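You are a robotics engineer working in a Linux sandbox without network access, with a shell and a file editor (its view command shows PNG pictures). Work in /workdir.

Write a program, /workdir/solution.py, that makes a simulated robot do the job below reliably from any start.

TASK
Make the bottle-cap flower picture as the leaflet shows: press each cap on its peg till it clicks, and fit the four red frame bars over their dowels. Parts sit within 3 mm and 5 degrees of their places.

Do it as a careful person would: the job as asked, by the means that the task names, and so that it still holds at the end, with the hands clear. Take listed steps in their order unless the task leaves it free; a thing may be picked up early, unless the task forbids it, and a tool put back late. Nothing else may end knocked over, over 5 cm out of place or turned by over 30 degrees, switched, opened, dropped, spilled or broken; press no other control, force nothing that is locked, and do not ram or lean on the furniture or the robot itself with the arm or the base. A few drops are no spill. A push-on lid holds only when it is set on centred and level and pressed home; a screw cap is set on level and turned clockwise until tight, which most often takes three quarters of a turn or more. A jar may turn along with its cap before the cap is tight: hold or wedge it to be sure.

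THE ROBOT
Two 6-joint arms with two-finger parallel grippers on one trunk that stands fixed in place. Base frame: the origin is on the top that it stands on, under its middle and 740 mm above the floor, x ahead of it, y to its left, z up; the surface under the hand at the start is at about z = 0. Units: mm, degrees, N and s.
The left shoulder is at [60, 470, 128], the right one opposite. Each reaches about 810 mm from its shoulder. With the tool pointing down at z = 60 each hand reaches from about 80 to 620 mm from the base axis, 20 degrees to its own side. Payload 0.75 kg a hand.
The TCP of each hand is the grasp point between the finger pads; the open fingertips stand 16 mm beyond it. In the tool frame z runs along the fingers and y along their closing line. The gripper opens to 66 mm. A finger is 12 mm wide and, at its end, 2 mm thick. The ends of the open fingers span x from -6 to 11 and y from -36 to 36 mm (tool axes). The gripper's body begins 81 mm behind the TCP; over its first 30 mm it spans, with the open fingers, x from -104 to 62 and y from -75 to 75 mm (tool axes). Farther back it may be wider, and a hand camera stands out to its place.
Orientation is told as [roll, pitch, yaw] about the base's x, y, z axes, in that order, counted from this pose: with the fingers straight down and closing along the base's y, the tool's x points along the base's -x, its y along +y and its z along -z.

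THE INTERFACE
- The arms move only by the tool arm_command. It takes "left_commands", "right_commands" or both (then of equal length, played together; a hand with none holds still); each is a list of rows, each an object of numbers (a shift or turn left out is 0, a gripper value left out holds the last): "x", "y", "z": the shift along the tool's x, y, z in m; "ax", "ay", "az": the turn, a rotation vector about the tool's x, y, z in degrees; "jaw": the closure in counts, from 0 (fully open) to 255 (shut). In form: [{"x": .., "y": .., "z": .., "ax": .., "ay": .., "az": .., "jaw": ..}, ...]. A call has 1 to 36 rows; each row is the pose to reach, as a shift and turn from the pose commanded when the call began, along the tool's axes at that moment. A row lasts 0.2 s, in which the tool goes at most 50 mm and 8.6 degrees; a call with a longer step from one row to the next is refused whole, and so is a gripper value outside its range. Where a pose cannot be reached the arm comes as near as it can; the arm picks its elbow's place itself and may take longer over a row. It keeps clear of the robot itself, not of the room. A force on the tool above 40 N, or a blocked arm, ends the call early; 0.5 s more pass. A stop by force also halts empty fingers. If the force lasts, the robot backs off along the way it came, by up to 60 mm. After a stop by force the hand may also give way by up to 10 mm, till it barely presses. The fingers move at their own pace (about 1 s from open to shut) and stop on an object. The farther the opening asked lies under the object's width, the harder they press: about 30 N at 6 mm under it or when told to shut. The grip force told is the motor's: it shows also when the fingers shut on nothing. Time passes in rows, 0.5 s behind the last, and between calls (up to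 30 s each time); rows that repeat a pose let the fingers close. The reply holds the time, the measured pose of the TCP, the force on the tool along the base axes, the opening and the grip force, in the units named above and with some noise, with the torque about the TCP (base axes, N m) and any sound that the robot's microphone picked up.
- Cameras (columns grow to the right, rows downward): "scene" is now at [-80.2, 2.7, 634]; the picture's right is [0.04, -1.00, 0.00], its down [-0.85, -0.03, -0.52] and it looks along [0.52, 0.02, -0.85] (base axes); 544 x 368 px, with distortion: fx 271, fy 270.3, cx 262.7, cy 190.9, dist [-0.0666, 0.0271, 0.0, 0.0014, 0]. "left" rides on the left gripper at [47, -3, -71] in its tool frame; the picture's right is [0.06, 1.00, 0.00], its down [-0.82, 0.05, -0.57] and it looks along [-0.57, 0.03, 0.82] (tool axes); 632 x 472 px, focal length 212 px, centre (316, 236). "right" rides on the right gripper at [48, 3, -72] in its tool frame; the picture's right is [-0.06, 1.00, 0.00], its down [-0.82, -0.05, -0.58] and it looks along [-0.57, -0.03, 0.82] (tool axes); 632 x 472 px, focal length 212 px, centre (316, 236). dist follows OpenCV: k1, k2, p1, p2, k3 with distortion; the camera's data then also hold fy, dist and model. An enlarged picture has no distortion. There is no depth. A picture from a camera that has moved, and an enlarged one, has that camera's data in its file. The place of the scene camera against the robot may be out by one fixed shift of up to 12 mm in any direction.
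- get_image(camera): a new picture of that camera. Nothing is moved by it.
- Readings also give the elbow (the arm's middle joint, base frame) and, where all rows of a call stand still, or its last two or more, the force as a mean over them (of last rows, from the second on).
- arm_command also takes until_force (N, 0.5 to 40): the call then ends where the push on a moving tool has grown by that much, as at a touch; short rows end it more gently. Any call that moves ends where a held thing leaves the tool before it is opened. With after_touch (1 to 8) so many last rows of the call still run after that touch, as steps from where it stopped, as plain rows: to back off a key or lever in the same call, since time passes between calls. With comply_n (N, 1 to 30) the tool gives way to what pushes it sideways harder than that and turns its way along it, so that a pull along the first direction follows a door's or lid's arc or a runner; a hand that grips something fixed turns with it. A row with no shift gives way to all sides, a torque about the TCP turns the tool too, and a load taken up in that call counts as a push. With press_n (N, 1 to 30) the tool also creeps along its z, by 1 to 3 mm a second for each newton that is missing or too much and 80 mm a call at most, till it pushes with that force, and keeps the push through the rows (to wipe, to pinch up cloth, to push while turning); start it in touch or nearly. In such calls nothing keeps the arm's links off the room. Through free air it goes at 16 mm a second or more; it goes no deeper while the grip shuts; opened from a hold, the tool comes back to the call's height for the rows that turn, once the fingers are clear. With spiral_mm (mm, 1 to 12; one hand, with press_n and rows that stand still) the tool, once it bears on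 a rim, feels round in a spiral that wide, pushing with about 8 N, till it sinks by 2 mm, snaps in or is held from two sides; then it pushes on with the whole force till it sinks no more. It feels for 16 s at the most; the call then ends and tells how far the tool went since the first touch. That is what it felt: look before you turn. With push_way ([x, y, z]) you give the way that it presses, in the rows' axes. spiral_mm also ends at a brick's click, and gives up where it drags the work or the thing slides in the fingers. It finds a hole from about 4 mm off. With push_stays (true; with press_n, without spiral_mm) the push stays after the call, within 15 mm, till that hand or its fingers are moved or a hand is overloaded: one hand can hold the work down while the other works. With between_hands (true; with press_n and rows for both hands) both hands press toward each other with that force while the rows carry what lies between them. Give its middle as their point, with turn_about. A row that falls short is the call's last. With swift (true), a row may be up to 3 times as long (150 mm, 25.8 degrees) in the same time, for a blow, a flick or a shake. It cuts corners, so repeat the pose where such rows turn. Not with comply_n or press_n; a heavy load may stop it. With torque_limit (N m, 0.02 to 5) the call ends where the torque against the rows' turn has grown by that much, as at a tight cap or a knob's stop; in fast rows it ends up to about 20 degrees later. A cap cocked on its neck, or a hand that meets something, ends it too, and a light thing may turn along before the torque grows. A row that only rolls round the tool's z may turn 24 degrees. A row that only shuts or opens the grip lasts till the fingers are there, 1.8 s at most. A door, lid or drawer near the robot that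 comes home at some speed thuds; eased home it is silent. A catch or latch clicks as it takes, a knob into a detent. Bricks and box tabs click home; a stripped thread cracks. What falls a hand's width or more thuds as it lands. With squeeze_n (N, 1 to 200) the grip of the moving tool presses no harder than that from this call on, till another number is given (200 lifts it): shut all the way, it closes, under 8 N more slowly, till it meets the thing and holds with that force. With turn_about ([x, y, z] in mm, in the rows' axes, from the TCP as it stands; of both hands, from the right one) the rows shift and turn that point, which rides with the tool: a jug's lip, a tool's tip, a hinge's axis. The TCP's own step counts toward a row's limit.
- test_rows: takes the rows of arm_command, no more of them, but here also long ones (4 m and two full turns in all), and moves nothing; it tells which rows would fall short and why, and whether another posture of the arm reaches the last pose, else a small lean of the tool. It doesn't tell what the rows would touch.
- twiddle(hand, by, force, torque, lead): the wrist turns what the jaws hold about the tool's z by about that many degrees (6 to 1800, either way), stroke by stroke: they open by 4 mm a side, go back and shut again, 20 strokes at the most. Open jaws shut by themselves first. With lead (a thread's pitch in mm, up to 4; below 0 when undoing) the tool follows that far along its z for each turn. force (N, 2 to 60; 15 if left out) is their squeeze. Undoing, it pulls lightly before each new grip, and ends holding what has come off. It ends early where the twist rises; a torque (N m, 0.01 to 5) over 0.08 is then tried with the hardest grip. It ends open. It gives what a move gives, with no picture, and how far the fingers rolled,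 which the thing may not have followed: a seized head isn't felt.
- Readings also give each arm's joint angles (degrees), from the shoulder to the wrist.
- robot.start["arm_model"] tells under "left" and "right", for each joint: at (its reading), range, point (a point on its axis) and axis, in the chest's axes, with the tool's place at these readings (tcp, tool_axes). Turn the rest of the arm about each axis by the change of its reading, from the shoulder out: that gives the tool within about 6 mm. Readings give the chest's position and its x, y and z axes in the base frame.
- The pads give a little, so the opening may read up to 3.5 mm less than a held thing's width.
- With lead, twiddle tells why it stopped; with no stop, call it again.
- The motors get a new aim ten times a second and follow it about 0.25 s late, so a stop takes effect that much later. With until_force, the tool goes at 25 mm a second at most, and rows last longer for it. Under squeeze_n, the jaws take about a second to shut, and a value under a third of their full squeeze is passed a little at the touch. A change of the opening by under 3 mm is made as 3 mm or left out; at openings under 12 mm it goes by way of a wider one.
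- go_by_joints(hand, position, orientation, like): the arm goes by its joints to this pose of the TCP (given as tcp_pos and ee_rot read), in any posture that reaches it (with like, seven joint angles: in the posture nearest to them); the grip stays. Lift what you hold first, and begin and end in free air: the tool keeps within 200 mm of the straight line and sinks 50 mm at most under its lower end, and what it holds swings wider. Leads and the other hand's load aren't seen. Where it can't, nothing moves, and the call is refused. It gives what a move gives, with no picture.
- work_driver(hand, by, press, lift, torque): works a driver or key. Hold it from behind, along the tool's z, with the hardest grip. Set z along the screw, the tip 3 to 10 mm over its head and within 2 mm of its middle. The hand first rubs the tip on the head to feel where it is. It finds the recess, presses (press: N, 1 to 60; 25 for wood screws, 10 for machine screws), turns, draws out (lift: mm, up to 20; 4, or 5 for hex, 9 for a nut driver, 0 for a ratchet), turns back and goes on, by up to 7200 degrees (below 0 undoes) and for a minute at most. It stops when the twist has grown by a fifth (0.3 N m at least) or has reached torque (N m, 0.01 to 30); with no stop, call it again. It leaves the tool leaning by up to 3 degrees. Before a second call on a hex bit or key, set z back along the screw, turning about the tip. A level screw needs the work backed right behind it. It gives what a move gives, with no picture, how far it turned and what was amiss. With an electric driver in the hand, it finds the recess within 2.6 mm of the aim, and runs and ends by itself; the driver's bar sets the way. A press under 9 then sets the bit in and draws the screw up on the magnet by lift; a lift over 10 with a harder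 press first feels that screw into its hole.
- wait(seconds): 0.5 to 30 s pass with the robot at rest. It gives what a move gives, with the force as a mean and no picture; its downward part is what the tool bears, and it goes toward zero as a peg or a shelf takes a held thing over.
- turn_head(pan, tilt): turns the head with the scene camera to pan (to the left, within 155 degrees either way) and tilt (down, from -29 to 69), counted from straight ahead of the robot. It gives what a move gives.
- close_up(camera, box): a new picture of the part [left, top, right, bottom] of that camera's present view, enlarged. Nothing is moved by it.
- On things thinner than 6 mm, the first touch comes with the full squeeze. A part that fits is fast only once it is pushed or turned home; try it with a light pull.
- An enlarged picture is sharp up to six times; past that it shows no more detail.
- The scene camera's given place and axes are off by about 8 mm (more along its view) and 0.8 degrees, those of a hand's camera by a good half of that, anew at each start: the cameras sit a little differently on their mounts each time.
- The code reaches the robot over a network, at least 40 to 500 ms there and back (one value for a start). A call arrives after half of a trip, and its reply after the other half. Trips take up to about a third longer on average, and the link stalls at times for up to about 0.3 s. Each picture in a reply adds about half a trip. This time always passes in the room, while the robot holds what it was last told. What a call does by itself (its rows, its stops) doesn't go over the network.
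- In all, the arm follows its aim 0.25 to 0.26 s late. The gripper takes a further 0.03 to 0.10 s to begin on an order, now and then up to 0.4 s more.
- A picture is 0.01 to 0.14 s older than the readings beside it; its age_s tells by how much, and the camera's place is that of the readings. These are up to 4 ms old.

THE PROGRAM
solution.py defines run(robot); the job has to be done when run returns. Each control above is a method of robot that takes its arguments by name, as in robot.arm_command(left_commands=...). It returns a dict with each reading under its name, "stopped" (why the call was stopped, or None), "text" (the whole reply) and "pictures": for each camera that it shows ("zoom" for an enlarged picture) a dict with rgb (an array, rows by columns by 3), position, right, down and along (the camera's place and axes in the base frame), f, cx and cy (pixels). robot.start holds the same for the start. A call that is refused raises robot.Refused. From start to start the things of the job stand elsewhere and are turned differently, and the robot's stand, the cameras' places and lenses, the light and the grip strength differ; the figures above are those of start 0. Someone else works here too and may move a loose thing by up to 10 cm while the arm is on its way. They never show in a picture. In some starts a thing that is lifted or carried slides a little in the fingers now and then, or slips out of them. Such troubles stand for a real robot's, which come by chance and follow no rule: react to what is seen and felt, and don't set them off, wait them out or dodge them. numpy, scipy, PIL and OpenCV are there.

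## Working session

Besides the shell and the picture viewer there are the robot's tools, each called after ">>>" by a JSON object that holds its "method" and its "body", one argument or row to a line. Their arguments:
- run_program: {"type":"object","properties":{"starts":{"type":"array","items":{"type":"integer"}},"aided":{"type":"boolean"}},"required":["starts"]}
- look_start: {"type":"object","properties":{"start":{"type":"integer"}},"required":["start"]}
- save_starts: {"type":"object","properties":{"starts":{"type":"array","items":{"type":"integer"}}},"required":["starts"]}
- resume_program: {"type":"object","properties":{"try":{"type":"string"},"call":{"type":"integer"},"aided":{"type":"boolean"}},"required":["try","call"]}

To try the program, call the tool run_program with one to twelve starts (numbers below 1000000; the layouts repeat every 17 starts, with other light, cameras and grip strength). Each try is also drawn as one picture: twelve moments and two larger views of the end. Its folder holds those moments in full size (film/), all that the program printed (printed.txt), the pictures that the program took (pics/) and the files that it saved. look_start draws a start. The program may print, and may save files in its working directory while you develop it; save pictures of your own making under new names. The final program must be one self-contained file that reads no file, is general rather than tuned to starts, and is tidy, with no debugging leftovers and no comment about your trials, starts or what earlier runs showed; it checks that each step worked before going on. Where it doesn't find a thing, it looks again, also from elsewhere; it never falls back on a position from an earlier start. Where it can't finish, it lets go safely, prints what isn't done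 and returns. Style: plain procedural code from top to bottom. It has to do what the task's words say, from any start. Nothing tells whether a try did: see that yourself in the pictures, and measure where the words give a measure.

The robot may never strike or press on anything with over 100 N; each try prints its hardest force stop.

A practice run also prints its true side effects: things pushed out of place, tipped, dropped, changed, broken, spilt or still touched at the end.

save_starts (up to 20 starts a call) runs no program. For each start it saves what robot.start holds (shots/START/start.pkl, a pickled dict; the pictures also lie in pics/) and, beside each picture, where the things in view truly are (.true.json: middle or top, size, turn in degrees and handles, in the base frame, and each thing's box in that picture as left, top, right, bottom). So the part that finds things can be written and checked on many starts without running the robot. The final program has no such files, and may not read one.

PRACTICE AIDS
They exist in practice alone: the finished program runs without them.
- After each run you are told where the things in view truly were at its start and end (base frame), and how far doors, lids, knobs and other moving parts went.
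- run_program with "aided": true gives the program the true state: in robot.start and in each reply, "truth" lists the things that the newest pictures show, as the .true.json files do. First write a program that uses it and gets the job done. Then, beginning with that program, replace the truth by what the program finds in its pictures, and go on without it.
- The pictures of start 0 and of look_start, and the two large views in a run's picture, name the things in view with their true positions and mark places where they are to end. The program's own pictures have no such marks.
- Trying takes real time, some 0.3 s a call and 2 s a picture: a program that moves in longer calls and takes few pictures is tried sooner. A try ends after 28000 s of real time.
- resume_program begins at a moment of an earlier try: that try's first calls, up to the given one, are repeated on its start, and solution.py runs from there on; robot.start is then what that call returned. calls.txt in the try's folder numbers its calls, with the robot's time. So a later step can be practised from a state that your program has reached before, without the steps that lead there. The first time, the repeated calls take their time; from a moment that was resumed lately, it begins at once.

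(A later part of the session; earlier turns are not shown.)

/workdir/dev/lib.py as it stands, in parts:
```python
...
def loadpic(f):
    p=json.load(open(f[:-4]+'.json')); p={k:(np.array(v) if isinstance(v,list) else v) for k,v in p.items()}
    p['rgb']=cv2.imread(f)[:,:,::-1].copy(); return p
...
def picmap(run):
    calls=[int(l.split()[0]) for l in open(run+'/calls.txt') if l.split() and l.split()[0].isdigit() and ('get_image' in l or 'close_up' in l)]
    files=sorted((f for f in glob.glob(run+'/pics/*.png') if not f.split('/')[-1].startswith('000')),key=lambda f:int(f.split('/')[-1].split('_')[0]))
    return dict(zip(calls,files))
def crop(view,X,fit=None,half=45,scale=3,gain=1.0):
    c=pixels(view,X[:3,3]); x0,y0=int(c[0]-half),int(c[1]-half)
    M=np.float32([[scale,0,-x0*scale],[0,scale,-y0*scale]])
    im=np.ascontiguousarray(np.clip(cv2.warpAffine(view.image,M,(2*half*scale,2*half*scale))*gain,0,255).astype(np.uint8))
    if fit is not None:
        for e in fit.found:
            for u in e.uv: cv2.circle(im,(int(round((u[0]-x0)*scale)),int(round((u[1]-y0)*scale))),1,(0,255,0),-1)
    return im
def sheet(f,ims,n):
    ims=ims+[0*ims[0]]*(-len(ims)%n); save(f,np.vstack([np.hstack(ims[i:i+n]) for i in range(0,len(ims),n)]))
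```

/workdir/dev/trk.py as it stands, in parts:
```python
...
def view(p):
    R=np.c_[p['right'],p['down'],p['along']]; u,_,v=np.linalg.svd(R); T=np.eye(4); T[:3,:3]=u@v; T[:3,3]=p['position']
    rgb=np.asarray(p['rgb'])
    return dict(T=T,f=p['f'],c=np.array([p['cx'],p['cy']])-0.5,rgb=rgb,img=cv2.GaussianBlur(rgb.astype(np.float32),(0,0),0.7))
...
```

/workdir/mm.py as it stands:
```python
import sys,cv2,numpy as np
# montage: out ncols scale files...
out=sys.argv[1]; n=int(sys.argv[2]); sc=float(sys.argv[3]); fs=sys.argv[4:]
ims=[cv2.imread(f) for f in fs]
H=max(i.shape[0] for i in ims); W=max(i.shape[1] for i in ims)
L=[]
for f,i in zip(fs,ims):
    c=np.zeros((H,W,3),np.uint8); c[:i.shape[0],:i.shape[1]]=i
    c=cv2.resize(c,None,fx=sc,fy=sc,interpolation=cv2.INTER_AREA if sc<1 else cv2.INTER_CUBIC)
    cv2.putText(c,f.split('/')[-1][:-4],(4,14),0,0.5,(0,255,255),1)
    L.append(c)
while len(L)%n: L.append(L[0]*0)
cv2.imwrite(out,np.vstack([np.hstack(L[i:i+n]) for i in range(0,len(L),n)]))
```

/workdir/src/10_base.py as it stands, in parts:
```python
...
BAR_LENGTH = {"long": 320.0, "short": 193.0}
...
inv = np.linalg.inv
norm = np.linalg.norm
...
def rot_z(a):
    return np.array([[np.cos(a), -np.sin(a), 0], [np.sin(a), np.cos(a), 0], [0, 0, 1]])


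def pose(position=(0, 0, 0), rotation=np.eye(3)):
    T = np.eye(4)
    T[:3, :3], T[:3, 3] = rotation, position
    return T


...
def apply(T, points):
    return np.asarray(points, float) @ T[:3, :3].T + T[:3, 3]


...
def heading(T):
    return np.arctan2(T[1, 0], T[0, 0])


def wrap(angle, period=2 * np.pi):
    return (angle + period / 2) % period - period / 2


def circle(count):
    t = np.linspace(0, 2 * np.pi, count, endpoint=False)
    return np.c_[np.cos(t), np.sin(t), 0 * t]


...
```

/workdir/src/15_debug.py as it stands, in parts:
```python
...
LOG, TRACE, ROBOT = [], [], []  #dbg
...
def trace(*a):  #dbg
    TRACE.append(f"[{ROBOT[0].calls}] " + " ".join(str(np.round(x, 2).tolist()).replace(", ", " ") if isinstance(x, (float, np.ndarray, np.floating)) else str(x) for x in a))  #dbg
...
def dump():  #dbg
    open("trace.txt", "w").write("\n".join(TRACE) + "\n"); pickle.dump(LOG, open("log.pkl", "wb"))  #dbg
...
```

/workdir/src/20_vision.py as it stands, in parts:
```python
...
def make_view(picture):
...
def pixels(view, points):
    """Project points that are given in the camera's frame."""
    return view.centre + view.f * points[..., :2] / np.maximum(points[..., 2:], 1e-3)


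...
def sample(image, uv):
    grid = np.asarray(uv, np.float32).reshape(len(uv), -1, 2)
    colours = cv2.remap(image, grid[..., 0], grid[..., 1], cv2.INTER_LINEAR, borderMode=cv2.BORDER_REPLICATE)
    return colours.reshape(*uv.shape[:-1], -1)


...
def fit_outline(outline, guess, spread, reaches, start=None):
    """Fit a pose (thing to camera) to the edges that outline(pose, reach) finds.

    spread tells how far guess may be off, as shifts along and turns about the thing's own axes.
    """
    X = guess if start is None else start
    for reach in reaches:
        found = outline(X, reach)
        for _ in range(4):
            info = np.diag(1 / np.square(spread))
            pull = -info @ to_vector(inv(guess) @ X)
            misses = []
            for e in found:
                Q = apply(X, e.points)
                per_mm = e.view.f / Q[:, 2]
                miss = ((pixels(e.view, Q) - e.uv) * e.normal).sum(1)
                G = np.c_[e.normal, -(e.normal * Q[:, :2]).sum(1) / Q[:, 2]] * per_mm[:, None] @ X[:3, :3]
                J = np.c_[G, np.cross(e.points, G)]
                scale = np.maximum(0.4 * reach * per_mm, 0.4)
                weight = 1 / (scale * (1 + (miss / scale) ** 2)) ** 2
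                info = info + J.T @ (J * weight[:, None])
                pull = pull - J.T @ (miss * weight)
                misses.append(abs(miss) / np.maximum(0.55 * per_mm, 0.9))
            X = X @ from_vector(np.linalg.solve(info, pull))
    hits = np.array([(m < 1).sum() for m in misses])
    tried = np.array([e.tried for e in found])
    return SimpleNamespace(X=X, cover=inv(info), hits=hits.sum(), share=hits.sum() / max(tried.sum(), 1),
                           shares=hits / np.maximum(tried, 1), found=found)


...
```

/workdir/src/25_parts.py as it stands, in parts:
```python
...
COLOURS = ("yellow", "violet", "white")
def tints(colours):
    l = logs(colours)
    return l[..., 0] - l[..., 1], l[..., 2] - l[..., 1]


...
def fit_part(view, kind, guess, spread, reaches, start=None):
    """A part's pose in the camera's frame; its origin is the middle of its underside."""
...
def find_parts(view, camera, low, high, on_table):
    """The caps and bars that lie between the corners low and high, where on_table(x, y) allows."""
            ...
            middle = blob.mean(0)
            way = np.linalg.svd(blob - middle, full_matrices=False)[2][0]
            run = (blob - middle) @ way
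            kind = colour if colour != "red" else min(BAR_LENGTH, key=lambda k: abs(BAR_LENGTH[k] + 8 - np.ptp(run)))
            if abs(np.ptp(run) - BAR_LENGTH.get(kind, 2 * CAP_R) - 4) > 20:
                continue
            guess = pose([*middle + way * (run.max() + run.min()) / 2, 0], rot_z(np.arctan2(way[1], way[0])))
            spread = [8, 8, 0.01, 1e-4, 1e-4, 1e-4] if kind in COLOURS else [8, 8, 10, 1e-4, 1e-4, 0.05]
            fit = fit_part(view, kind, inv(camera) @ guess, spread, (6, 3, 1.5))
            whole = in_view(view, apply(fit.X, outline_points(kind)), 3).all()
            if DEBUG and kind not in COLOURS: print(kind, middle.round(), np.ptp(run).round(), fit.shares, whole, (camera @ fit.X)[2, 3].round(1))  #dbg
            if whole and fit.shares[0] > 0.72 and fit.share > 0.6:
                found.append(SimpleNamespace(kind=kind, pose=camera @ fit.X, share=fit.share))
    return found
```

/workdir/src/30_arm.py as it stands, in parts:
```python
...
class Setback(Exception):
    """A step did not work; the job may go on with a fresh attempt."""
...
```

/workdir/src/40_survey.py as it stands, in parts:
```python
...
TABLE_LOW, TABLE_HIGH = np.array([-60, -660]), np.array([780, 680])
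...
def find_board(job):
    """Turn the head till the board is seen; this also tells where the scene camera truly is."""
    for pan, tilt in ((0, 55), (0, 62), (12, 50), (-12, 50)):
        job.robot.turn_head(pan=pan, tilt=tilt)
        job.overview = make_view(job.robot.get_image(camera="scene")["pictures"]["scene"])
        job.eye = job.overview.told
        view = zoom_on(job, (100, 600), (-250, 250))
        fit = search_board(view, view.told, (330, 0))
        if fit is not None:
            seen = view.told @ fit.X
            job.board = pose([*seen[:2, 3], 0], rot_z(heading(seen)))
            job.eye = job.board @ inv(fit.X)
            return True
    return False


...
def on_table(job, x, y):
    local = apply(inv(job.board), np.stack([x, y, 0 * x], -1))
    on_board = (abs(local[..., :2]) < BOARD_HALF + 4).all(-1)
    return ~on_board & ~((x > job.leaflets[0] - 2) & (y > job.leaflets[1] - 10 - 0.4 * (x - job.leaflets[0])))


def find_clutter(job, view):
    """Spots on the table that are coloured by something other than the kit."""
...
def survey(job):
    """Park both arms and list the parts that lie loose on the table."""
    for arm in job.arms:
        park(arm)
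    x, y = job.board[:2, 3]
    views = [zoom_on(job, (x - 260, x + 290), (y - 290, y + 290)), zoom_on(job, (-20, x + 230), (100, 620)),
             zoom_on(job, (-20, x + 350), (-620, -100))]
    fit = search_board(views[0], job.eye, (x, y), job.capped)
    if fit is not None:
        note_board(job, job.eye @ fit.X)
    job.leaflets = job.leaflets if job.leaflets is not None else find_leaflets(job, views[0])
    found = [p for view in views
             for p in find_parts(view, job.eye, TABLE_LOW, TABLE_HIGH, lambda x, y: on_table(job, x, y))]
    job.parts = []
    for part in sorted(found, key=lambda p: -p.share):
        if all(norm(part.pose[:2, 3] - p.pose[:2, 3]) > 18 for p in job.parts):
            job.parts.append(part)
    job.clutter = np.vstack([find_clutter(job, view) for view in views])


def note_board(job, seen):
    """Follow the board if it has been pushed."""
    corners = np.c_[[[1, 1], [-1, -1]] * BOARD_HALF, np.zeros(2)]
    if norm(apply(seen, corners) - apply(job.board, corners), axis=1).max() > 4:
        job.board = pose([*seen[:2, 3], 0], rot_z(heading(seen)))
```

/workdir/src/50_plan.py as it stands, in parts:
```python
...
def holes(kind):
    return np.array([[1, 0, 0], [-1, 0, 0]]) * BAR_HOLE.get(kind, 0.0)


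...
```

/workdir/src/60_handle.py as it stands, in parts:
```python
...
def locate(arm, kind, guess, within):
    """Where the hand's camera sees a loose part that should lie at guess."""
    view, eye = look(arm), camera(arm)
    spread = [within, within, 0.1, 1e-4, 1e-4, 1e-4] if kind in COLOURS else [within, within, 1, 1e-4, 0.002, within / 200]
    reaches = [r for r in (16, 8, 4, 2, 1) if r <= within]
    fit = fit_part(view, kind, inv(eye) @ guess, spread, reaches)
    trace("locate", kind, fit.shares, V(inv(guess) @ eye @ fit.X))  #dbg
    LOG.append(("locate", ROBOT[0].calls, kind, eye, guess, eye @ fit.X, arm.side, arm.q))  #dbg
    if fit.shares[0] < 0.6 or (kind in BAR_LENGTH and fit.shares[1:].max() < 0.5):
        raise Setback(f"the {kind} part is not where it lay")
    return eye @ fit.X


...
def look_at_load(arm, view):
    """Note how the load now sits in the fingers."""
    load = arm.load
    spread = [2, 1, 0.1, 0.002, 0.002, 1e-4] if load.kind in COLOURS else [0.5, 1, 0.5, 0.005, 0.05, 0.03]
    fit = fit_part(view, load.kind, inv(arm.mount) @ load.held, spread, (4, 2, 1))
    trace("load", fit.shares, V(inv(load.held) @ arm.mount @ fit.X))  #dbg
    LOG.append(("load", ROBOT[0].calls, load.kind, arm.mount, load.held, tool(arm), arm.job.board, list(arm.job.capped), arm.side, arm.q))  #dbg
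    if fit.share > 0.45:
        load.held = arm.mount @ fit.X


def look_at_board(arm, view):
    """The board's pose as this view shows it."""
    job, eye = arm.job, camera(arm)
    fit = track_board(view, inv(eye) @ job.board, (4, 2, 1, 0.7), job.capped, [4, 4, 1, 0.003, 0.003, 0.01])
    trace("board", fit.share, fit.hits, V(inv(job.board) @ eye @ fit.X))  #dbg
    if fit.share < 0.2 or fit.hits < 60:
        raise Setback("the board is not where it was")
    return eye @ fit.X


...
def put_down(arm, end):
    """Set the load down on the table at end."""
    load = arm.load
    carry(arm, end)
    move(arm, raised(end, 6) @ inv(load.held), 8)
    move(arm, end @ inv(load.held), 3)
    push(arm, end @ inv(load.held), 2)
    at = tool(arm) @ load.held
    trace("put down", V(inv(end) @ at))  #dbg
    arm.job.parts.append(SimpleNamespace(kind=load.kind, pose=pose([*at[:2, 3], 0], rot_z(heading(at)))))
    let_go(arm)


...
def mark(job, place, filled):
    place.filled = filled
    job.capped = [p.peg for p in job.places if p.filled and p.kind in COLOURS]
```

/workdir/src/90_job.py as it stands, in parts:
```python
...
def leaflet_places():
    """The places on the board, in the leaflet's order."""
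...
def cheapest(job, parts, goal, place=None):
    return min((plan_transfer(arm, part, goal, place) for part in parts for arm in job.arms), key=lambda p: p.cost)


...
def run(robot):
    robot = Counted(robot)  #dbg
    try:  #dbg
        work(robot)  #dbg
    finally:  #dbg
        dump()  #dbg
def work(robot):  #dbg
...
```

```bash
cd /workdir; python3 - <<'E'
def sub(f,a,b):
    s=open(f).read(); assert a in s,(f,a); open(f,'w').write(s.replace(a,b))
sub('src/25_parts.py',"""                found.append(SimpleNamespace(kind=kind, pose=camera @ fit.X, share=fit.share))""","""                found.append(SimpleNamespace(kind=kind, pose=levelled(camera @ fit.X), share=fit.share))""")
sub('src/10_base.py',"def wrap(","""def levelled(T, z=0.0):
    return pose([*T[:2, 3], z], rot_z(heading(T)))


def wrap(""")
f='src/60_handle.py'
sub(f,"pose=pose([*at[:2, 3], 0], rot_z(heading(at)))","pose=levelled(at)")
sub(f,"""    if fit.share > 0.45:
        load.held = arm.mount @ fit.X
""","""    slid = norm(apply(arm.mount @ fit.X, holes(load.kind)) - apply(load.held, holes(load.kind)), axis=1).max()
    if fit.share > 0.5 and (load.kind in BAR_LENGTH or slid > 1.3):
        load.held = arm.mount @ fit.X
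""")
sub(f,"""        raise Setback("the board is not where it was")
""","""        raise Setback("the board is not where it was")
    job.board = levelled(eye @ fit.X)
""")
f='src/40_survey.py'
s=open(f).read(); s=s[:s.index("def note_board")]; open(f,'w').write(s)
sub(f,"note_board(job, job.eye @ fit.X)","job.board = levelled(job.eye @ fit.X)")
sub(f,"""            seen = view.told @ fit.X
            job.board = pose([*seen[:2, 3], 0], rot_z(heading(seen)))
""","""            job.board = levelled(view.told @ fit.X)
""")
sub('src/90_job.py',"        dump()  #dbg","        print('cpu', round(time.process_time()))  #dbg\n        dump()  #dbg")
E
cat > dev/fake.py <<'E'
exec(open('/workdir/dev/lib.py').read())
exec(open('/workdir/src/90_job.py').read())
class R0: calls=0
ROBOT.append(R0)
def fakejob(board,parts,clutter=np.zeros((0,2))):
    job=SimpleNamespace(board=board,capped=[],leaflets=board[:2,3]+[208,-212],places=leaflet_places(),parts=parts,clutter=clutter)
    job.arms=[SimpleNamespace(job=job,name=n,side=s,offsets=np.zeros(6),base=np.eye(4),width=40,load=None) for n,s in (('left',1),('right',-1))]
    return job
E
cat > dev/p1.py <<'E'
exec(open('/workdir/dev/fake.py').read())
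import cProfile,pstats
run='runs/012_start9'; PM=picmap(run); L=pickle.load(open(run+'/log.pkl','rb')); B,eye=L[0][-2:]
job=fakejob(B,[]); job.eye=eye
views=[make_view(loadpic(PM[n])) for n in sorted(PM)[2:5]]
for v in views:
    for p in find_parts(v,eye,TABLE_LOW,TABLE_HIGH,lambda x,y:on_table(job,x,y)):
        if all(norm(p.pose[:2,3]-q.pose[:2,3])>18 for q in job.parts): job.parts.append(p)
job.clutter=np.vstack([find_clutter(job,v) for v in views]); print(len(job.parts),len(job.clutter))
def go():
    for place in job.places:
        plan=cheapest(job,[p for p in job.parts if p.kind==place.kind],job.board@place.seat,place)
        job.parts=[p for p in job.parts if p is not plan.part]; mark(job,place,True)
cProfile.run('go()','/tmp/prof'); pstats.Stats('/tmp/prof').sort_stats('cumtime').print_stats(9)
E
python3 dev/p1.py | cut -c1-120 | grep -v '^$'; ./build.sh
```

```text
18 303
Sun Dec 27 09:06:53 2026    /tmp/prof
         2600747 function calls (2591201 primitive calls) in 5.416 seconds
   Ordered by: cumulative time
   List reduced from 133 to 9 due to restriction <9>
   ncalls  tottime  percall  cumtime  percall filename:lineno(function)
        1    0.000    0.000    5.416    5.416 {built-in method builtins.exec}
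        1    0.000    0.000    5.416    5.416 <string>:1(<module>)
        1    0.001    0.001    5.416    5.416 /workdir/dev/p1.py:10(go)
       18    0.000    0.000    5.415    0.301 <string>:40(cheapest)
  9564/18    0.017    0.000    5.415    0.301 {built-in method builtins.min}
      120    0.000    0.000    5.415    0.045 <string>:41(<genexpr>)
      102    0.010    0.000    5.414    0.053 <string>:915(plan_transfer)
      536    0.036    0.000    5.105    0.010 <string>:901(best_turn)
    12976    0.044    0.000    4.918    0.000 <string>:905(<genexpr>)
```

>>> {"method": "run_program", "body": {
  "starts": [1,2,3,7]
}}

```text
start 1: the program ran to its end; ended at 1190 s after 673 calls; force stops 0; side effects: none; picture: runs/013_start1/film.png
truly, at the start (base frame, mm): long frame bar middle [350.0, 185.0, 7.0], turned -2.0 degrees; long frame bar middle [389.0, -233.0, 7.0], turned 1.0 degrees; short frame bar middle [371.0, 323.0, 7.0], turned -177.0 degrees; short frame bar middle [387.0, -315.0, 7.0], turned -12.0 degrees; yellow bottle cap middle [182.0, -197.0, 7.0], turned 154.0 degrees; yellow bottle cap middle [290.0, 272.0, 7.0], turned 174.0 degrees; violet bottle cap middle [573.0, -307.0, 7.0], turned -73.0 degrees; violet bottle cap middle [322.0, 376.0, 7.0], turned -133.0 degrees; violet bottle cap middle [232.0, 273.0, 7.0], turned 115.0 degrees; violet bottle cap middle [300.0, -477.0, 7.0], turned -133.0 degrees; violet bottle cap middle [602.0, -397.0, 7.0], turned 87.0 degrees; white bottle cap middle [368.0, -452.0, 7.0], turned -60.0 degrees; white bottle cap middle [447.0, -470.0, 7.0], turned 75.0 degrees; white bottle cap middle [491.0, 438.0, 7.0], turned -95.0 degrees; white bottle cap middle [372.0, 240.0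, 7.0], turned -32.0 degrees; white bottle cap middle [472.0, 254.0, 7.0], turned -126.0 degrees
truly, at the end (base frame, mm): long frame bar middle [238.0, -15.0, 22.0], turned -90.0 degrees; long frame bar middle [450.0, -15.0, 22.0], turned 90.0 degrees; short frame bar middle [344.0, 136.0, 22.0], turned 180.0 degrees; short frame bar middle [344.0, -166.0, 22.0], turned 0.0 degrees; yellow bottle cap middle [378.0, -67.0, 22.0], turned 109.0 degrees; yellow bottle cap middle [374.0, 59.0, 22.0], turned 168.0 degrees; violet bottle cap middle [340.0, 76.0, 22.0], turned -91.0 degrees; violet bottle cap middle [392.0, 26.0, 22.0], turned -178.0 degrees; violet bottle cap middle [411.0, 66.0, 22.0], turned 143.0 degrees; violet bottle cap middle [379.0, 97.0, 22.0], turned -31.0 degrees; violet bottle cap middle [348.0, 32.0, 22.0], turned 117.0 degrees; white bottle cap middle [415.0, -73.0, 22.0], turned -38.0 degrees; white bottle cap middle [383.0, -104.0, 22.0], turned 147.0 degrees; white bottle cap middle [304.0, -7.0, 22.0], turned -75.0 degrees; white bottle cap middle [352.0, -40.0, 22.0], turned -60.0 degrees; white bottle cap middle [396.0, -33.0, 22.0], turned 173.0 degrees
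81 the yellow part is not where it lay
216 the violet part is not where it lay
unfilled []
cpu 18

start 2: the program ran to its end; ended at 1131 s after 692 calls; force stops 0; side effects: none; picture: runs/013_start2/film.png
truly, at the start (base frame, mm): long frame bar middle [314.0, 245.0, 7.0], turned 4.0 degrees; long frame bar middle [261.0, -160.0, 7.0], turned -180.0 degrees; short frame bar middle [316.0, 306.0, 7.0], turned -3.0 degrees; short frame bar middle [229.0, -209.0, 7.0], turned 3.0 degrees; yellow bottle cap middle [231.0, -270.0, 7.0], turned 74.0 degrees; yellow bottle cap middle [298.0, 377.0, 7.0], turned 88.0 degrees; violet bottle cap middle [493.0, -225.0, 7.0], turned 117.0 degrees; violet bottle cap middle [462.0, 342.0, 7.0], turned -106.0 degrees; violet bottle cap middle [394.0, 404.0, 7.0], turned 59.0 degrees; violet bottle cap middle [166.0, -356.0, 7.0], turned -28.0 degrees; violet bottle cap middle [189.0, -451.0, 7.0], turned 96.0 degrees; white bottle cap middle [417.0, -448.0, 7.0], turned 146.0 degrees; white bottle cap middle [466.0, -152.0, 7.0], turned 22.0 degrees; white bottle cap middle [180.0, 362.0, 7.0], turned 95.0 degrees; white bottle cap middle [332.0, 436.0, 7.0], turned -88.0 degrees; white bottle cap middle [241.0, 441.0, 7.0], turned -28.0 degrees
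truly, at the end (base frame, mm): long frame bar middle [400.0, 36.0, 22.0], turned -90.0 degrees; long frame bar middle [188.0, 35.0, 22.0], turned -90.0 degrees; short frame bar middle [294.0, 186.0, 22.0], turned 0.0 degrees; short frame bar middle [295.0, -116.0, 22.0], turned 0.0 degrees; yellow bottle cap middle [328.0, -17.0, 22.0], turned 111.0 degrees; yellow bottle cap middle [324.0, 109.0, 22.0], turned 27.0 degrees; violet bottle cap middle [252.0, -77.0, 22.0], turned -135.0 degrees; violet bottle cap middle [290.0, 126.0, 22.0], turned -161.0 degrees; violet bottle cap middle [362.0, 116.0, 22.0], turned 47.0 degrees; violet bottle cap middle [166.0, -356.0, 7.0], turned -28.0 degrees; violet bottle cap middle [189.0, -451.0, 7.0], turned 96.0 degrees; white bottle cap middle [366.0, -23.0, 22.0], turned 161.0 degrees; white bottle cap middle [334.0, -54.0, 22.0], turned -6.0 degrees; white bottle cap middle [254.0, 43.0, 22.0], turned 73.0 degrees; white bottle cap middle [294.0, -33.0, 22.0], turned -94.0 degrees; white bottle cap middle [302.0, 11.0, 22.0], turned -86.0 degrees
191 the violet part is not where it lay
210 the violet part is not where it lay
223 the violet part is not where it lay
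236 the violet part is not where it lay
275 the violet part is not where it lay
289 the violet part is not where it lay
303 the violet part is not where it lay
315 the violet part is not where it lay
unfilled [('violet', 3), ('violet', 5)]
cpu 26

start 3: the program ran to its end; ended at 1302 s after 756 calls; force stops 0; side effects: none; picture: runs/013_start3/film.png
truly, at the start (base frame, mm): long frame bar middle [389.0, 253.0, 7.0], turned -1.0 degrees; long frame bar middle [382.0, -181.0, 7.0], turned -3.0 degrees; short frame bar middle [301.0, 329.0, 7.0], turned -7.0 degrees; short frame bar middle [492.0, -301.0, 7.0], turned 170.0 degrees; yellow bottle cap middle [199.0, -271.0, 7.0], turned -150.0 degrees; yellow bottle cap middle [354.0, 503.0, 7.0], turned -69.0 degrees; violet bottle cap middle [191.0, -457.0, 7.0], turned -71.0 degrees; violet bottle cap middle [476.0, 344.0, 7.0], turned -164.0 degrees; violet bottle cap middle [391.0, 400.0, 7.0], turned 70.0 degrees; violet bottle cap middle [550.0, -386.0, 7.0], turned 142.0 degrees; violet bottle cap middle [400.0, -234.0, 7.0], turned 78.0 degrees; white bottle cap middle [343.0, -316.0, 7.0], turned 76.0 degrees; white bottle cap middle [373.0, -491.0, 7.0], turned 61.0 degrees; white bottle cap middle [466.0, 507.0, 7.0], turned 131.0 degrees; white bottle cap middle [509.0, 188.0, 7.0], turned 123.0 degrees; white bottle cap middle [440.0, 560.0, 7.0], turned 177.0 degrees
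truly, at the end (base frame, mm): long frame bar middle [450.0, 35.0, 22.0], turned -90.0 degrees; long frame bar middle [382.0, -181.0, 7.0], turned -3.0 degrees; short frame bar middle [343.0, 187.0, 22.0], turned 0.0 degrees; short frame bar middle [344.0, -116.0, 22.0], turned -180.0 degrees; yellow bottle cap middle [378.0, -17.0, 22.0], turned -142.0 degrees; yellow bottle cap middle [374.0, 109.0, 22.0], turned 171.0 degrees; violet bottle cap middle [302.0, -77.0, 22.0], turned -21.0 degrees; violet bottle cap middle [392.0, 76.0, 22.0], turned -154.0 degrees; violet bottle cap middle [411.0, 116.0, 22.0], turned 52.0 degrees; violet bottle cap middle [340.0, 126.0, 22.0], turned -112.0 degrees; violet bottle cap middle [379.0, 147.0, 22.0], turned 94.0 degrees; white bottle cap middle [415.0, -23.0, 22.0], turned 68.0 degrees; white bottle cap middle [383.0, -54.0, 22.0], turned -137.0 degrees; white bottle cap middle [344.0, -33.0, 22.0], turned 108.0 degrees; white bottle cap middle [304.0, 43.0, 22.0], turned 157.0 degrees; white bottle cap middle [396.0, 17.0, 22.0], turned 68.0 degrees
48 the yellow part is not where it lay
168 the violet part is not where it lay
671 no loose long part is in sight
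679 no loose long part is in sight
682 no loose long part is in sight
685 no loose long part is in sight
unfilled [('long', None)]
cpu 30

start 7: the program ran to its end; ended at 1033 s after 635 calls; force stops 0; side effects: none; picture: runs/013_start7/film.png
truly, at the start (base frame, mm): long frame bar middle [150.0, 193.0, 7.0], turned -2.0 degrees; long frame bar middle [226.0, -226.0, 7.0], turned -4.0 degrees; short frame bar middle [159.0, 268.0, 7.0], turned -3.0 degrees; short frame bar middle [236.0, -373.0, 7.0], turned 69.0 degrees; yellow bottle cap middle [66.0, -293.0, 7.0], turned -172.0 degrees; yellow bottle cap middle [248.0, 512.0, 7.0], turned 12.0 degrees; violet bottle cap middle [465.0, -386.0, 7.0], turned -73.0 degrees; violet bottle cap middle [230.0, 313.0, 7.0], turned -6.0 degrees; violet bottle cap middle [299.0, 249.0, 7.0], turned 107.0 degrees; violet bottle cap middle [412.0, -168.0, 7.0], turned 115.0 degrees; violet bottle cap middle [482.0, -300.0, 7.0], turned 13.0 degrees; white bottle cap middle [306.0, -520.0, 7.0], turned 74.0 degrees; white bottle cap middle [399.0, -329.0, 7.0], turned -19.0 degrees; white bottle cap middle [282.0, 403.0, 7.0], turned -124.0 degrees; white bottle cap middle [108.0, 326.0, 7.0], turned 175.0 degrees; white bottle cap middle [394.0, 275.0, 7.0], turned 78.0 degrees
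truly, at the end (base frame, mm): long frame bar middle [138.0, -16.0, 22.0], turned -90.0 degrees; long frame bar middle [350.0, -16.0, 22.0], turned 90.0 degrees; short frame bar middle [243.0, 136.0, 22.0], turned 0.0 degrees; short frame bar middle [244.0, -167.0, 22.0], turned 0.0 degrees; yellow bottle cap middle [278.0, -67.0, 22.0], turned -177.0 degrees; yellow bottle cap middle [274.0, 59.0, 22.0], turned -51.0 degrees; violet bottle cap middle [247.0, 31.0, 22.0], turned -46.0 degrees; violet bottle cap middle [292.0, 25.0, 22.0], turned -29.0 degrees; violet bottle cap middle [311.0, 65.0, 22.0], turned 123.0 degrees; violet bottle cap middle [279.0, 96.0, 22.0], turned 150.0 degrees; violet bottle cap middle [202.0, -128.0, 22.0], turned 101.0 degrees; white bottle cap middle [283.0, -105.0, 22.0], turned -130.0 degrees; white bottle cap middle [316.0, -74.0, 22.0], turned -15.0 degrees; white bottle cap middle [252.0, -40.0, 22.0], turned -176.0 degrees; white bottle cap middle [204.0, -8.0, 22.0], turned 171.0 degrees; white bottle cap middle [244.0, -84.0, 22.0], turned 83.0 degrees
unfilled []
cpu 16
```

```bash
cd /workdir; for r in 013_start1 013_start2 013_start3 013_start7; do echo == $r; grep -B1 SETBACK runs/$r/trace.txt | grep locate | cut -c1-80|head -4; grep PLAN runs/$r/trace.txt | cut -d' ' -f3- | sed 's/violet/v/;s/white/w/;s/yellow/y/;s/None//' | tr '\n' ';'; echo; grep -c settled runs/$r/trace.txt; done; grep -A1 "PLAN violet 3" runs/013_start2/trace.txt | head -2; cat > dev/pics.py <<'E'
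exec(open('/workdir/dev/lib.py').read())
import subprocess
fs=[]
for a in sys.argv[3:]:
    r,ns=a.split(':'); PM=picmap('runs/'+r); fs+=[PM[min(PM,key=lambda k:abs(k-int(n)))] for n in ns.split(',')]
subprocess.run(['python3','mm.py','v/a.png',sys.argv[1],sys.argv[2]]+fs)
E
python3 dev/pics.py 3 0.7 013_start2:191,210,275 013_start3:677,678,679
cat > dev/c5.py <<'E'
exec(open('/workdir/dev/lib.py').read())
DEBUG=True
run='runs/'+sys.argv[1]; PM=picmap(run); L=pickle.load(open(run+'/log.pkl','rb')); B,eye=L[0][-2:]
job=SimpleNamespace(board=B,eye=eye,leaflets=B[:2,3]+[208,-212])
for n in map(int,sys.argv[2:]): print([p.kind for p in find_parts(make_view(loadpic(PM[n])),eye,TABLE_LOW,TABLE_HIGH,lambda x,y:on_table(job,x,y))])
E
python3 dev/c5.py 013_start3 677 678 679
```

```text
== 013_start1
[81] locate yellow [0.0] [0.0 -0.0 0.0 -0.0 0.0 0.0]
[216] locate violet [0.54] [-0.21 0.72 -0.04 0.0 0.0 -0.0]
y 0 4.2 4.2;y 6 4.2 4.2;y 6 4.2 4.2;v 1 2.24 2.24;v 2 3.53 3.53;v 3 3.35 3.35;v 4 6.73 6.73;v 4 6.68 6.68;v 5 7.71 7.71;w 7 2.24 2.24;w 8 2.32 2.32;w 9 6.51 6.51;w 10 4.49 4.49;w 11 5.49 5.49;w 12 2.91 2.91;v 13 2.01 2.01;long  5.08 5.08;long  2.34 2.34;short  2.5 2.5;short  2.52 2.52;
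20
== 013_start2
[191] locate violet [0.6] [-0.31 0.17 -0.04 -0.0 -0.0 0.0]
[210] locate violet [0.58] [-0.48 0.27 -0.03 -0.0 -0.0 0.0]
[223] locate violet [0.56] [-0.53 0.36 -0.03 0.0 -0.0 0.0]
[236] locate violet [0.53] [-0.12 0.65 -0.03 0.0 -0.0 0.0]
y 0 4.2 4.2;y 6 4.15 4.15;v 1 2.24 2.24;v 2 4.59 4.59;v 3 4.63 4.63;v 3 4.63 4.63;v 3 4.64 4.64;v 3 4.64 4.64;v 4 4.54 4.54;v 5 8.31 8.31;v 5 8.32 8.32;v 5 8.31 8.31;v 5 8.31 8.31;w 7 2.3 2.3;w 8 3.38 3.38;w 9 3.89 3.89;w 10 2.26 2.26;w 11 3.77 3.77;w 12 3.04 3.04;v 13 3.35 3.35;long  3.57 3.57;long  2.51 2.51;short  2.5 2.5;short  2.89 2.89;
17
== 013_start3
[48] locate yellow [0.0] [-0.0 0.0 -0.0 -0.0 0.0 0.0]
[168] locate violet [0.6] [-0.83 0.19 0.02 0.0 -0.0 -0.0]
y 0 4.2 4.2;y 0 4.48 4.48;y 6 4.32 4.32;v 1 2.22 2.22;v 2 2.72 2.72;v 2 2.73 2.73;v 3 5.55 5.55;v 4 10.09 4.26;v 4 2.25 2.25;v 5 10.66 6.6;v 5 2.97 2.97;w 7 3.68 3.68;w 8 3.89 3.89;w 9 4.81 4.81;w 10 2.27 2.27;w 11 4.17 4.17;w 12 3.37 3.37;v 13 3.65 3.65;long  5.07 5.07;short  2.38 2.38;short  2.52 2.52;
23
== 013_start7
y 0 4.85 4.85;y 6 4.65 4.65;v 1 2.32 2.32;v 2 2.19 2.19;v 3 2.38 2.38;v 4 5.45 5.45;v 5 5.84 5.84;w 7 2.31 2.31;w 8 2.96 2.96;w 9 5.6 5.6;w 10 2.8 2.8;w 11 5.66 5.66;w 12 3.45 3.45;v 13 4.09 4.09;long  2.69 2.69;long  2.72 2.72;short  3.09 3.09;short  2.76 2.76;
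18
[186] PLAN violet 3 4.63 4.63
[186]  direct right [499.59 -224.99 0.0 0.0 0.0 24.79] [-2.65 0.0 20.77 0.0 160.01 0.0] [306.79 83.44 15.0 0.0 0.0 47.56]
short [297. 344.] 200.0 [1. 1. 1.] True -2.9
long [ 376. -168.] 329.0 [0.633 1.    1.   ] True -2.3
short [ 484. -287.] 207.0 [0.983 1.    1.   ] True -3.5
long [463.  53.] 332.0 [0.225 0.5   0.229] True 11.2
['short', 'short']
short [296. 344.] 200.0 [1. 1. 1.] True -2.8
['short']
long [ 376. -168.] 329.0 [0.517 1.    0.917] True -2.7
short [ 484. -287.] 207.0 [0.617 1.    0.729] True -4.9
[]
```

View /workdir/v/a.png

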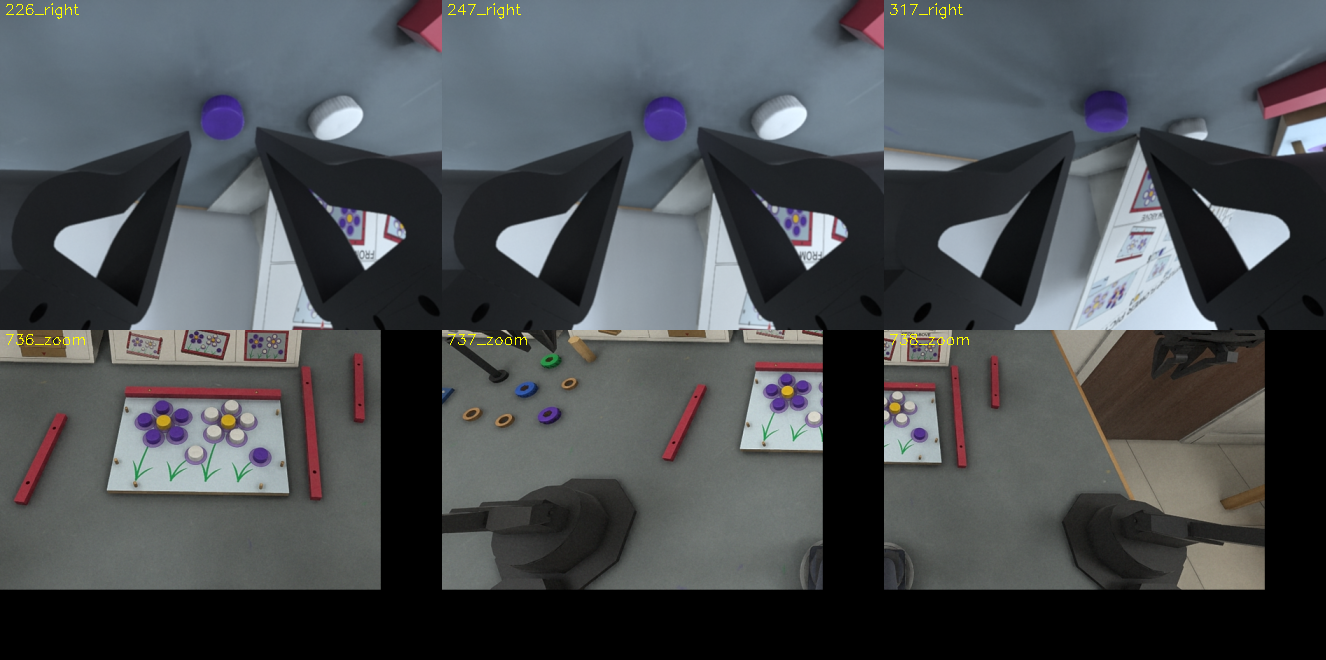

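```bash
cd /workdir; cat > dev/c6.py <<'E'
exec(open('/workdir/dev/lib.py').read())
ims=[]
def show(v,f,half,sc,gain):
    im=crop(v,f.X,f,half,sc,gain); c=pixels(v,f.X[:3,3]); o=np.array([int(c[0]-half),int(c[1]-half)])
    for e in f.found:
        for u in pixels(v,apply(f.X,e.points)): cv2.circle(im,tuple(np.round((u-o)*sc).astype(int).tolist()),1,(255,255,0),-1)
    return im
for run,ns in (('013_start2',(191,275)),('013_start3',(168,)),('013_start1',(216,))):
  run='runs/'+run; PM=picmap(run); L=pickle.load(open(run+'/log.pkl','rb'))
  for r in L:
    if r[0]=='locate' and r[1] in ns:
        n,kind,eye,guess,at=r[1:6]; v=make_view(loadpic(PM[n]))
        f=fit_part(v,kind,inv(eye)@at,[4,4,.1,1e-4,1e-4,1e-4],(4,2,1)); ims.append(show(v,f,50,3,1.8)); print(f.shares,tints(sample(v.image,pixels(v,apply(f.X,[[0,0,13],[0,25,0]])))))
run='runs/013_start3'; PM=picmap(run); L=pickle.load(open(run+'/log.pkl','rb')); B,eye=L[0][-2:]
v=make_view(loadpic(PM[677])); f=fit_part(v,'long',inv(eye)@pose([376,-168,0],rot_z(-.05)),[8,8,10,1e-4,1e-4,.05],(6,3,1.5)); ims.append(show(v,f,25,6,1.8))
sheet('v/a.png',ims,5)
E
python3 dev/c6.py
```

```text
[0.597] (array([ 0.329, -0.133], dtype=float32), array([1.026, 0.107], dtype=float32))
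[0.472] (array([ 0.31 , -0.125], dtype=float32), array([1.001, 0.1  ], dtype=float32))
[0.583] (array([ 0.398, -0.045], dtype=float32), array([ 0.889, -0.028], dtype=float32))
[0.542] (array([ 0.305, -0.058], dtype=float32), array([ 0.736, -0.009], dtype=float32))
```

View /workdir/v/a.png

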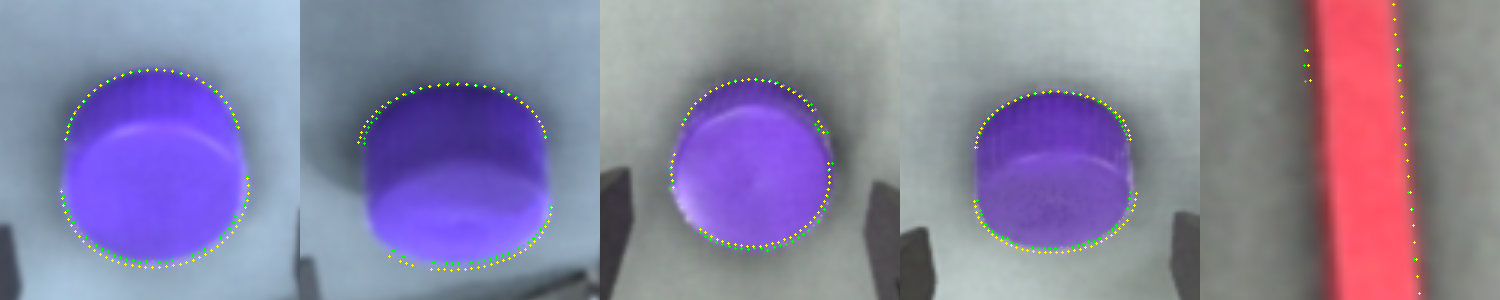

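```bash
cd /workdir; python3 - <<'E'
def sub(f,a,b):
    s=open(f).read(); assert a in s,(f,a); open(f,'w').write(s.replace(a,b))
sub('src/20_vision.py',"np.maximum(0.55 * per_mm, 0.9)","np.maximum(0.55 * reach * per_mm, 0.9)")
sub('src/25_parts.py',"if whole and fit.shares[0] > 0.72 and fit.share > 0.6:","if whole and (fit.share > 0.75 if kind in COLOURS else fit.shares.min() > 0.4 and fit.shares.mean() > 0.65):")
sub('src/25_parts.py',"spread, (6, 3, 1.5))","spread, (6, 3, 2))")
sub('src/60_handle.py',"reaches = [r for r in (16, 8, 4, 2, 1) if r <= within]","reaches = [r for r in (16, 8, 4, 2, 2 if kind in COLOURS else 1) if r <= within]")
sub('src/60_handle.py',"spread, (4, 2, 1))","spread, (4, 2, 2 if load.kind in COLOURS else 1))")
E
cat > dev/retries.py <<'E'
import sys,re
for r in sys.argv[1:]:
    T=open(f'/workdir/runs/{r}/trace.txt').read()
    for b in re.split(r'(?=\[\d+\] PLAN)',T):
        if b.count('settled')>1 or 'stopped' in b:
            print('==',r); print('\n'.join(l[:105] for l in b.split('\n') if re.search('PLAN|load|board|push|SETB|settled|width|bar',l)).replace('-0.0 ','0 ').replace('0.0 ','0 '))
E
python3 dev/retries.py 013_start1 013_start3
```

```text
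== 013_start1
[249] PLAN violet 5 7.71 7.71
[259] width 26.5
[263] load [0.72] [0.34 0.17 -0.06 0 0.02 -0.0]
[263] board 0.86 179 [-0.67 -0.08 0.65 0.22 0.01 0.18]
[271] settled 0.58 10.56
[274]   push [1.77 0.76 9.74] [1.4 1.7 6.3]
[276] load [0.58] [0.63 -0.05 -0.04 0 0.02 0.0]
[276] board 0.86 175 [-0.28 -0.4 0.92 0.12 0.03 -0.08]
[277] settled 0.33 11.13
== 013_start1
[580] PLAN short None 2.5 2.5
[597] width 16.8
[601] load [0.94 1.0 1.0] [0.42 0.01 0.04 -0.02 -0.12 0.0]
[601] board 0.41 128 [0.89 0.18 0.14 -0.01 0.03 0.01]
[609] settled 0.61 14.85
[612]   push [60.44 -1.01 13.36] [-4.2 4.2 10.8]
[614] load [0.92 1.0 1.0] [0.07 0 -0.09 -0.02 0.81 0.3]
[614] board 0.41 128 [-0.39 0.11 -0.38 0.06 0.02 -0.02]
[622] settled 0.74 14.89
[628]   bar -0.21 [-1.8 2.9 10.9] 
== 013_start3
[300] PLAN violet 5 2.97 2.97
[309] width 26.9
[313] load [0.67] [0.09 0.17 -0.02 0 0 -0.0]
[313] board 0.4 244 [0.17 -0.57 0.82 -0.11 0.02 0.07]
[321] settled 0.11 11.85
[323]   push [1.66 0.16 10.69] [-2.4 1.9 6.9]
[325] load [0.67] [0.07 0.15 -0.02 0 0 -0.0]
[325] board 0.41 249 [-0.17 0 0.44 -0.08 0 -0.02]
[327] settled 0.21 10.4
[332]   push [0.02 0.43 3.41] [-2.9 3.7 10.3]
== 013_start3
[448] PLAN white 11 4.17 4.17
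[459] width 26.2
[464] load [0.54] [0.11 0.01 0.01 0 0 -0.0]
[464] board 0.57 260 [-0.36 -0.28 0.67 0.03 -0.01 -0.0]
[472] settled 0.71 10.59
[486] load [0.58] [0.19 -0.01 0.02 0 0 -0.0]
[486] board 0.58 263 [0.11 -0.08 0.55 -0.04 -0.01 -0.01]
[494] settled 1.17 12.34
[506] load [0.57] [0.21 0.02 0.02 0 0 -0.0]
[506] board 0.58 260 [-0.29 -0.06 0.58 -0.02 0.05 0.04]
[514] settled 0.81 10.91
== 013_start3
[594] PLAN long None 5.07 5.07
[609] width 16.8
[613] load [0.78 0 0.79] [-0.04 0.16 -0.32 -0.01 -0.19 0.01]
[613] board 0.52 198 [1.06 -1.38 1.57 -0.06 0.01 0.03]
[621] settled 0.9 15.02
[624]   push [109.78 0.52 12.87] [1.6 -0.4 11.1]
[627] load [0.77 0 0.92] [-0.05 0 -0.16 -0.01 -0.19 -0.09]
[627] board 0.51 197 [-0.69 -0.03 1.33 0 0.07 -0.06]
[635] settled 0.85 16.97
[638]   push [109.65 1.03 12.74] [-6.7 7.3 7.6]
[640] load [0.78 0 0.92] [-0.01 0.01 0.02 0 -0.3 -0.05]
[640] board 0.51 194 [0.22 0.07 1.29 -0.07 0.08 -0.06]
[648] settled 0.44 15.58
[651]   push [111.2 0.6 14.67] [-6.1 6.0 7.2]
[653] load [0.78 0 0.88] [-0.05 0 0.01 0 0.05 0.03]
[653] board 0.5 193 [-0.16 0.04 1.28 0 0.06 0.04]
[661] settled 0.95 14.63
[667]   bar -0.21 [3.9 -3.1 12.7] 
[671] SETBACK no loose long part is in sight
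[679] SETBACK no loose long part is in sight
[682] SETBACK no loose long part is in sight
[685] SETBACK no loose long part is in sight
```

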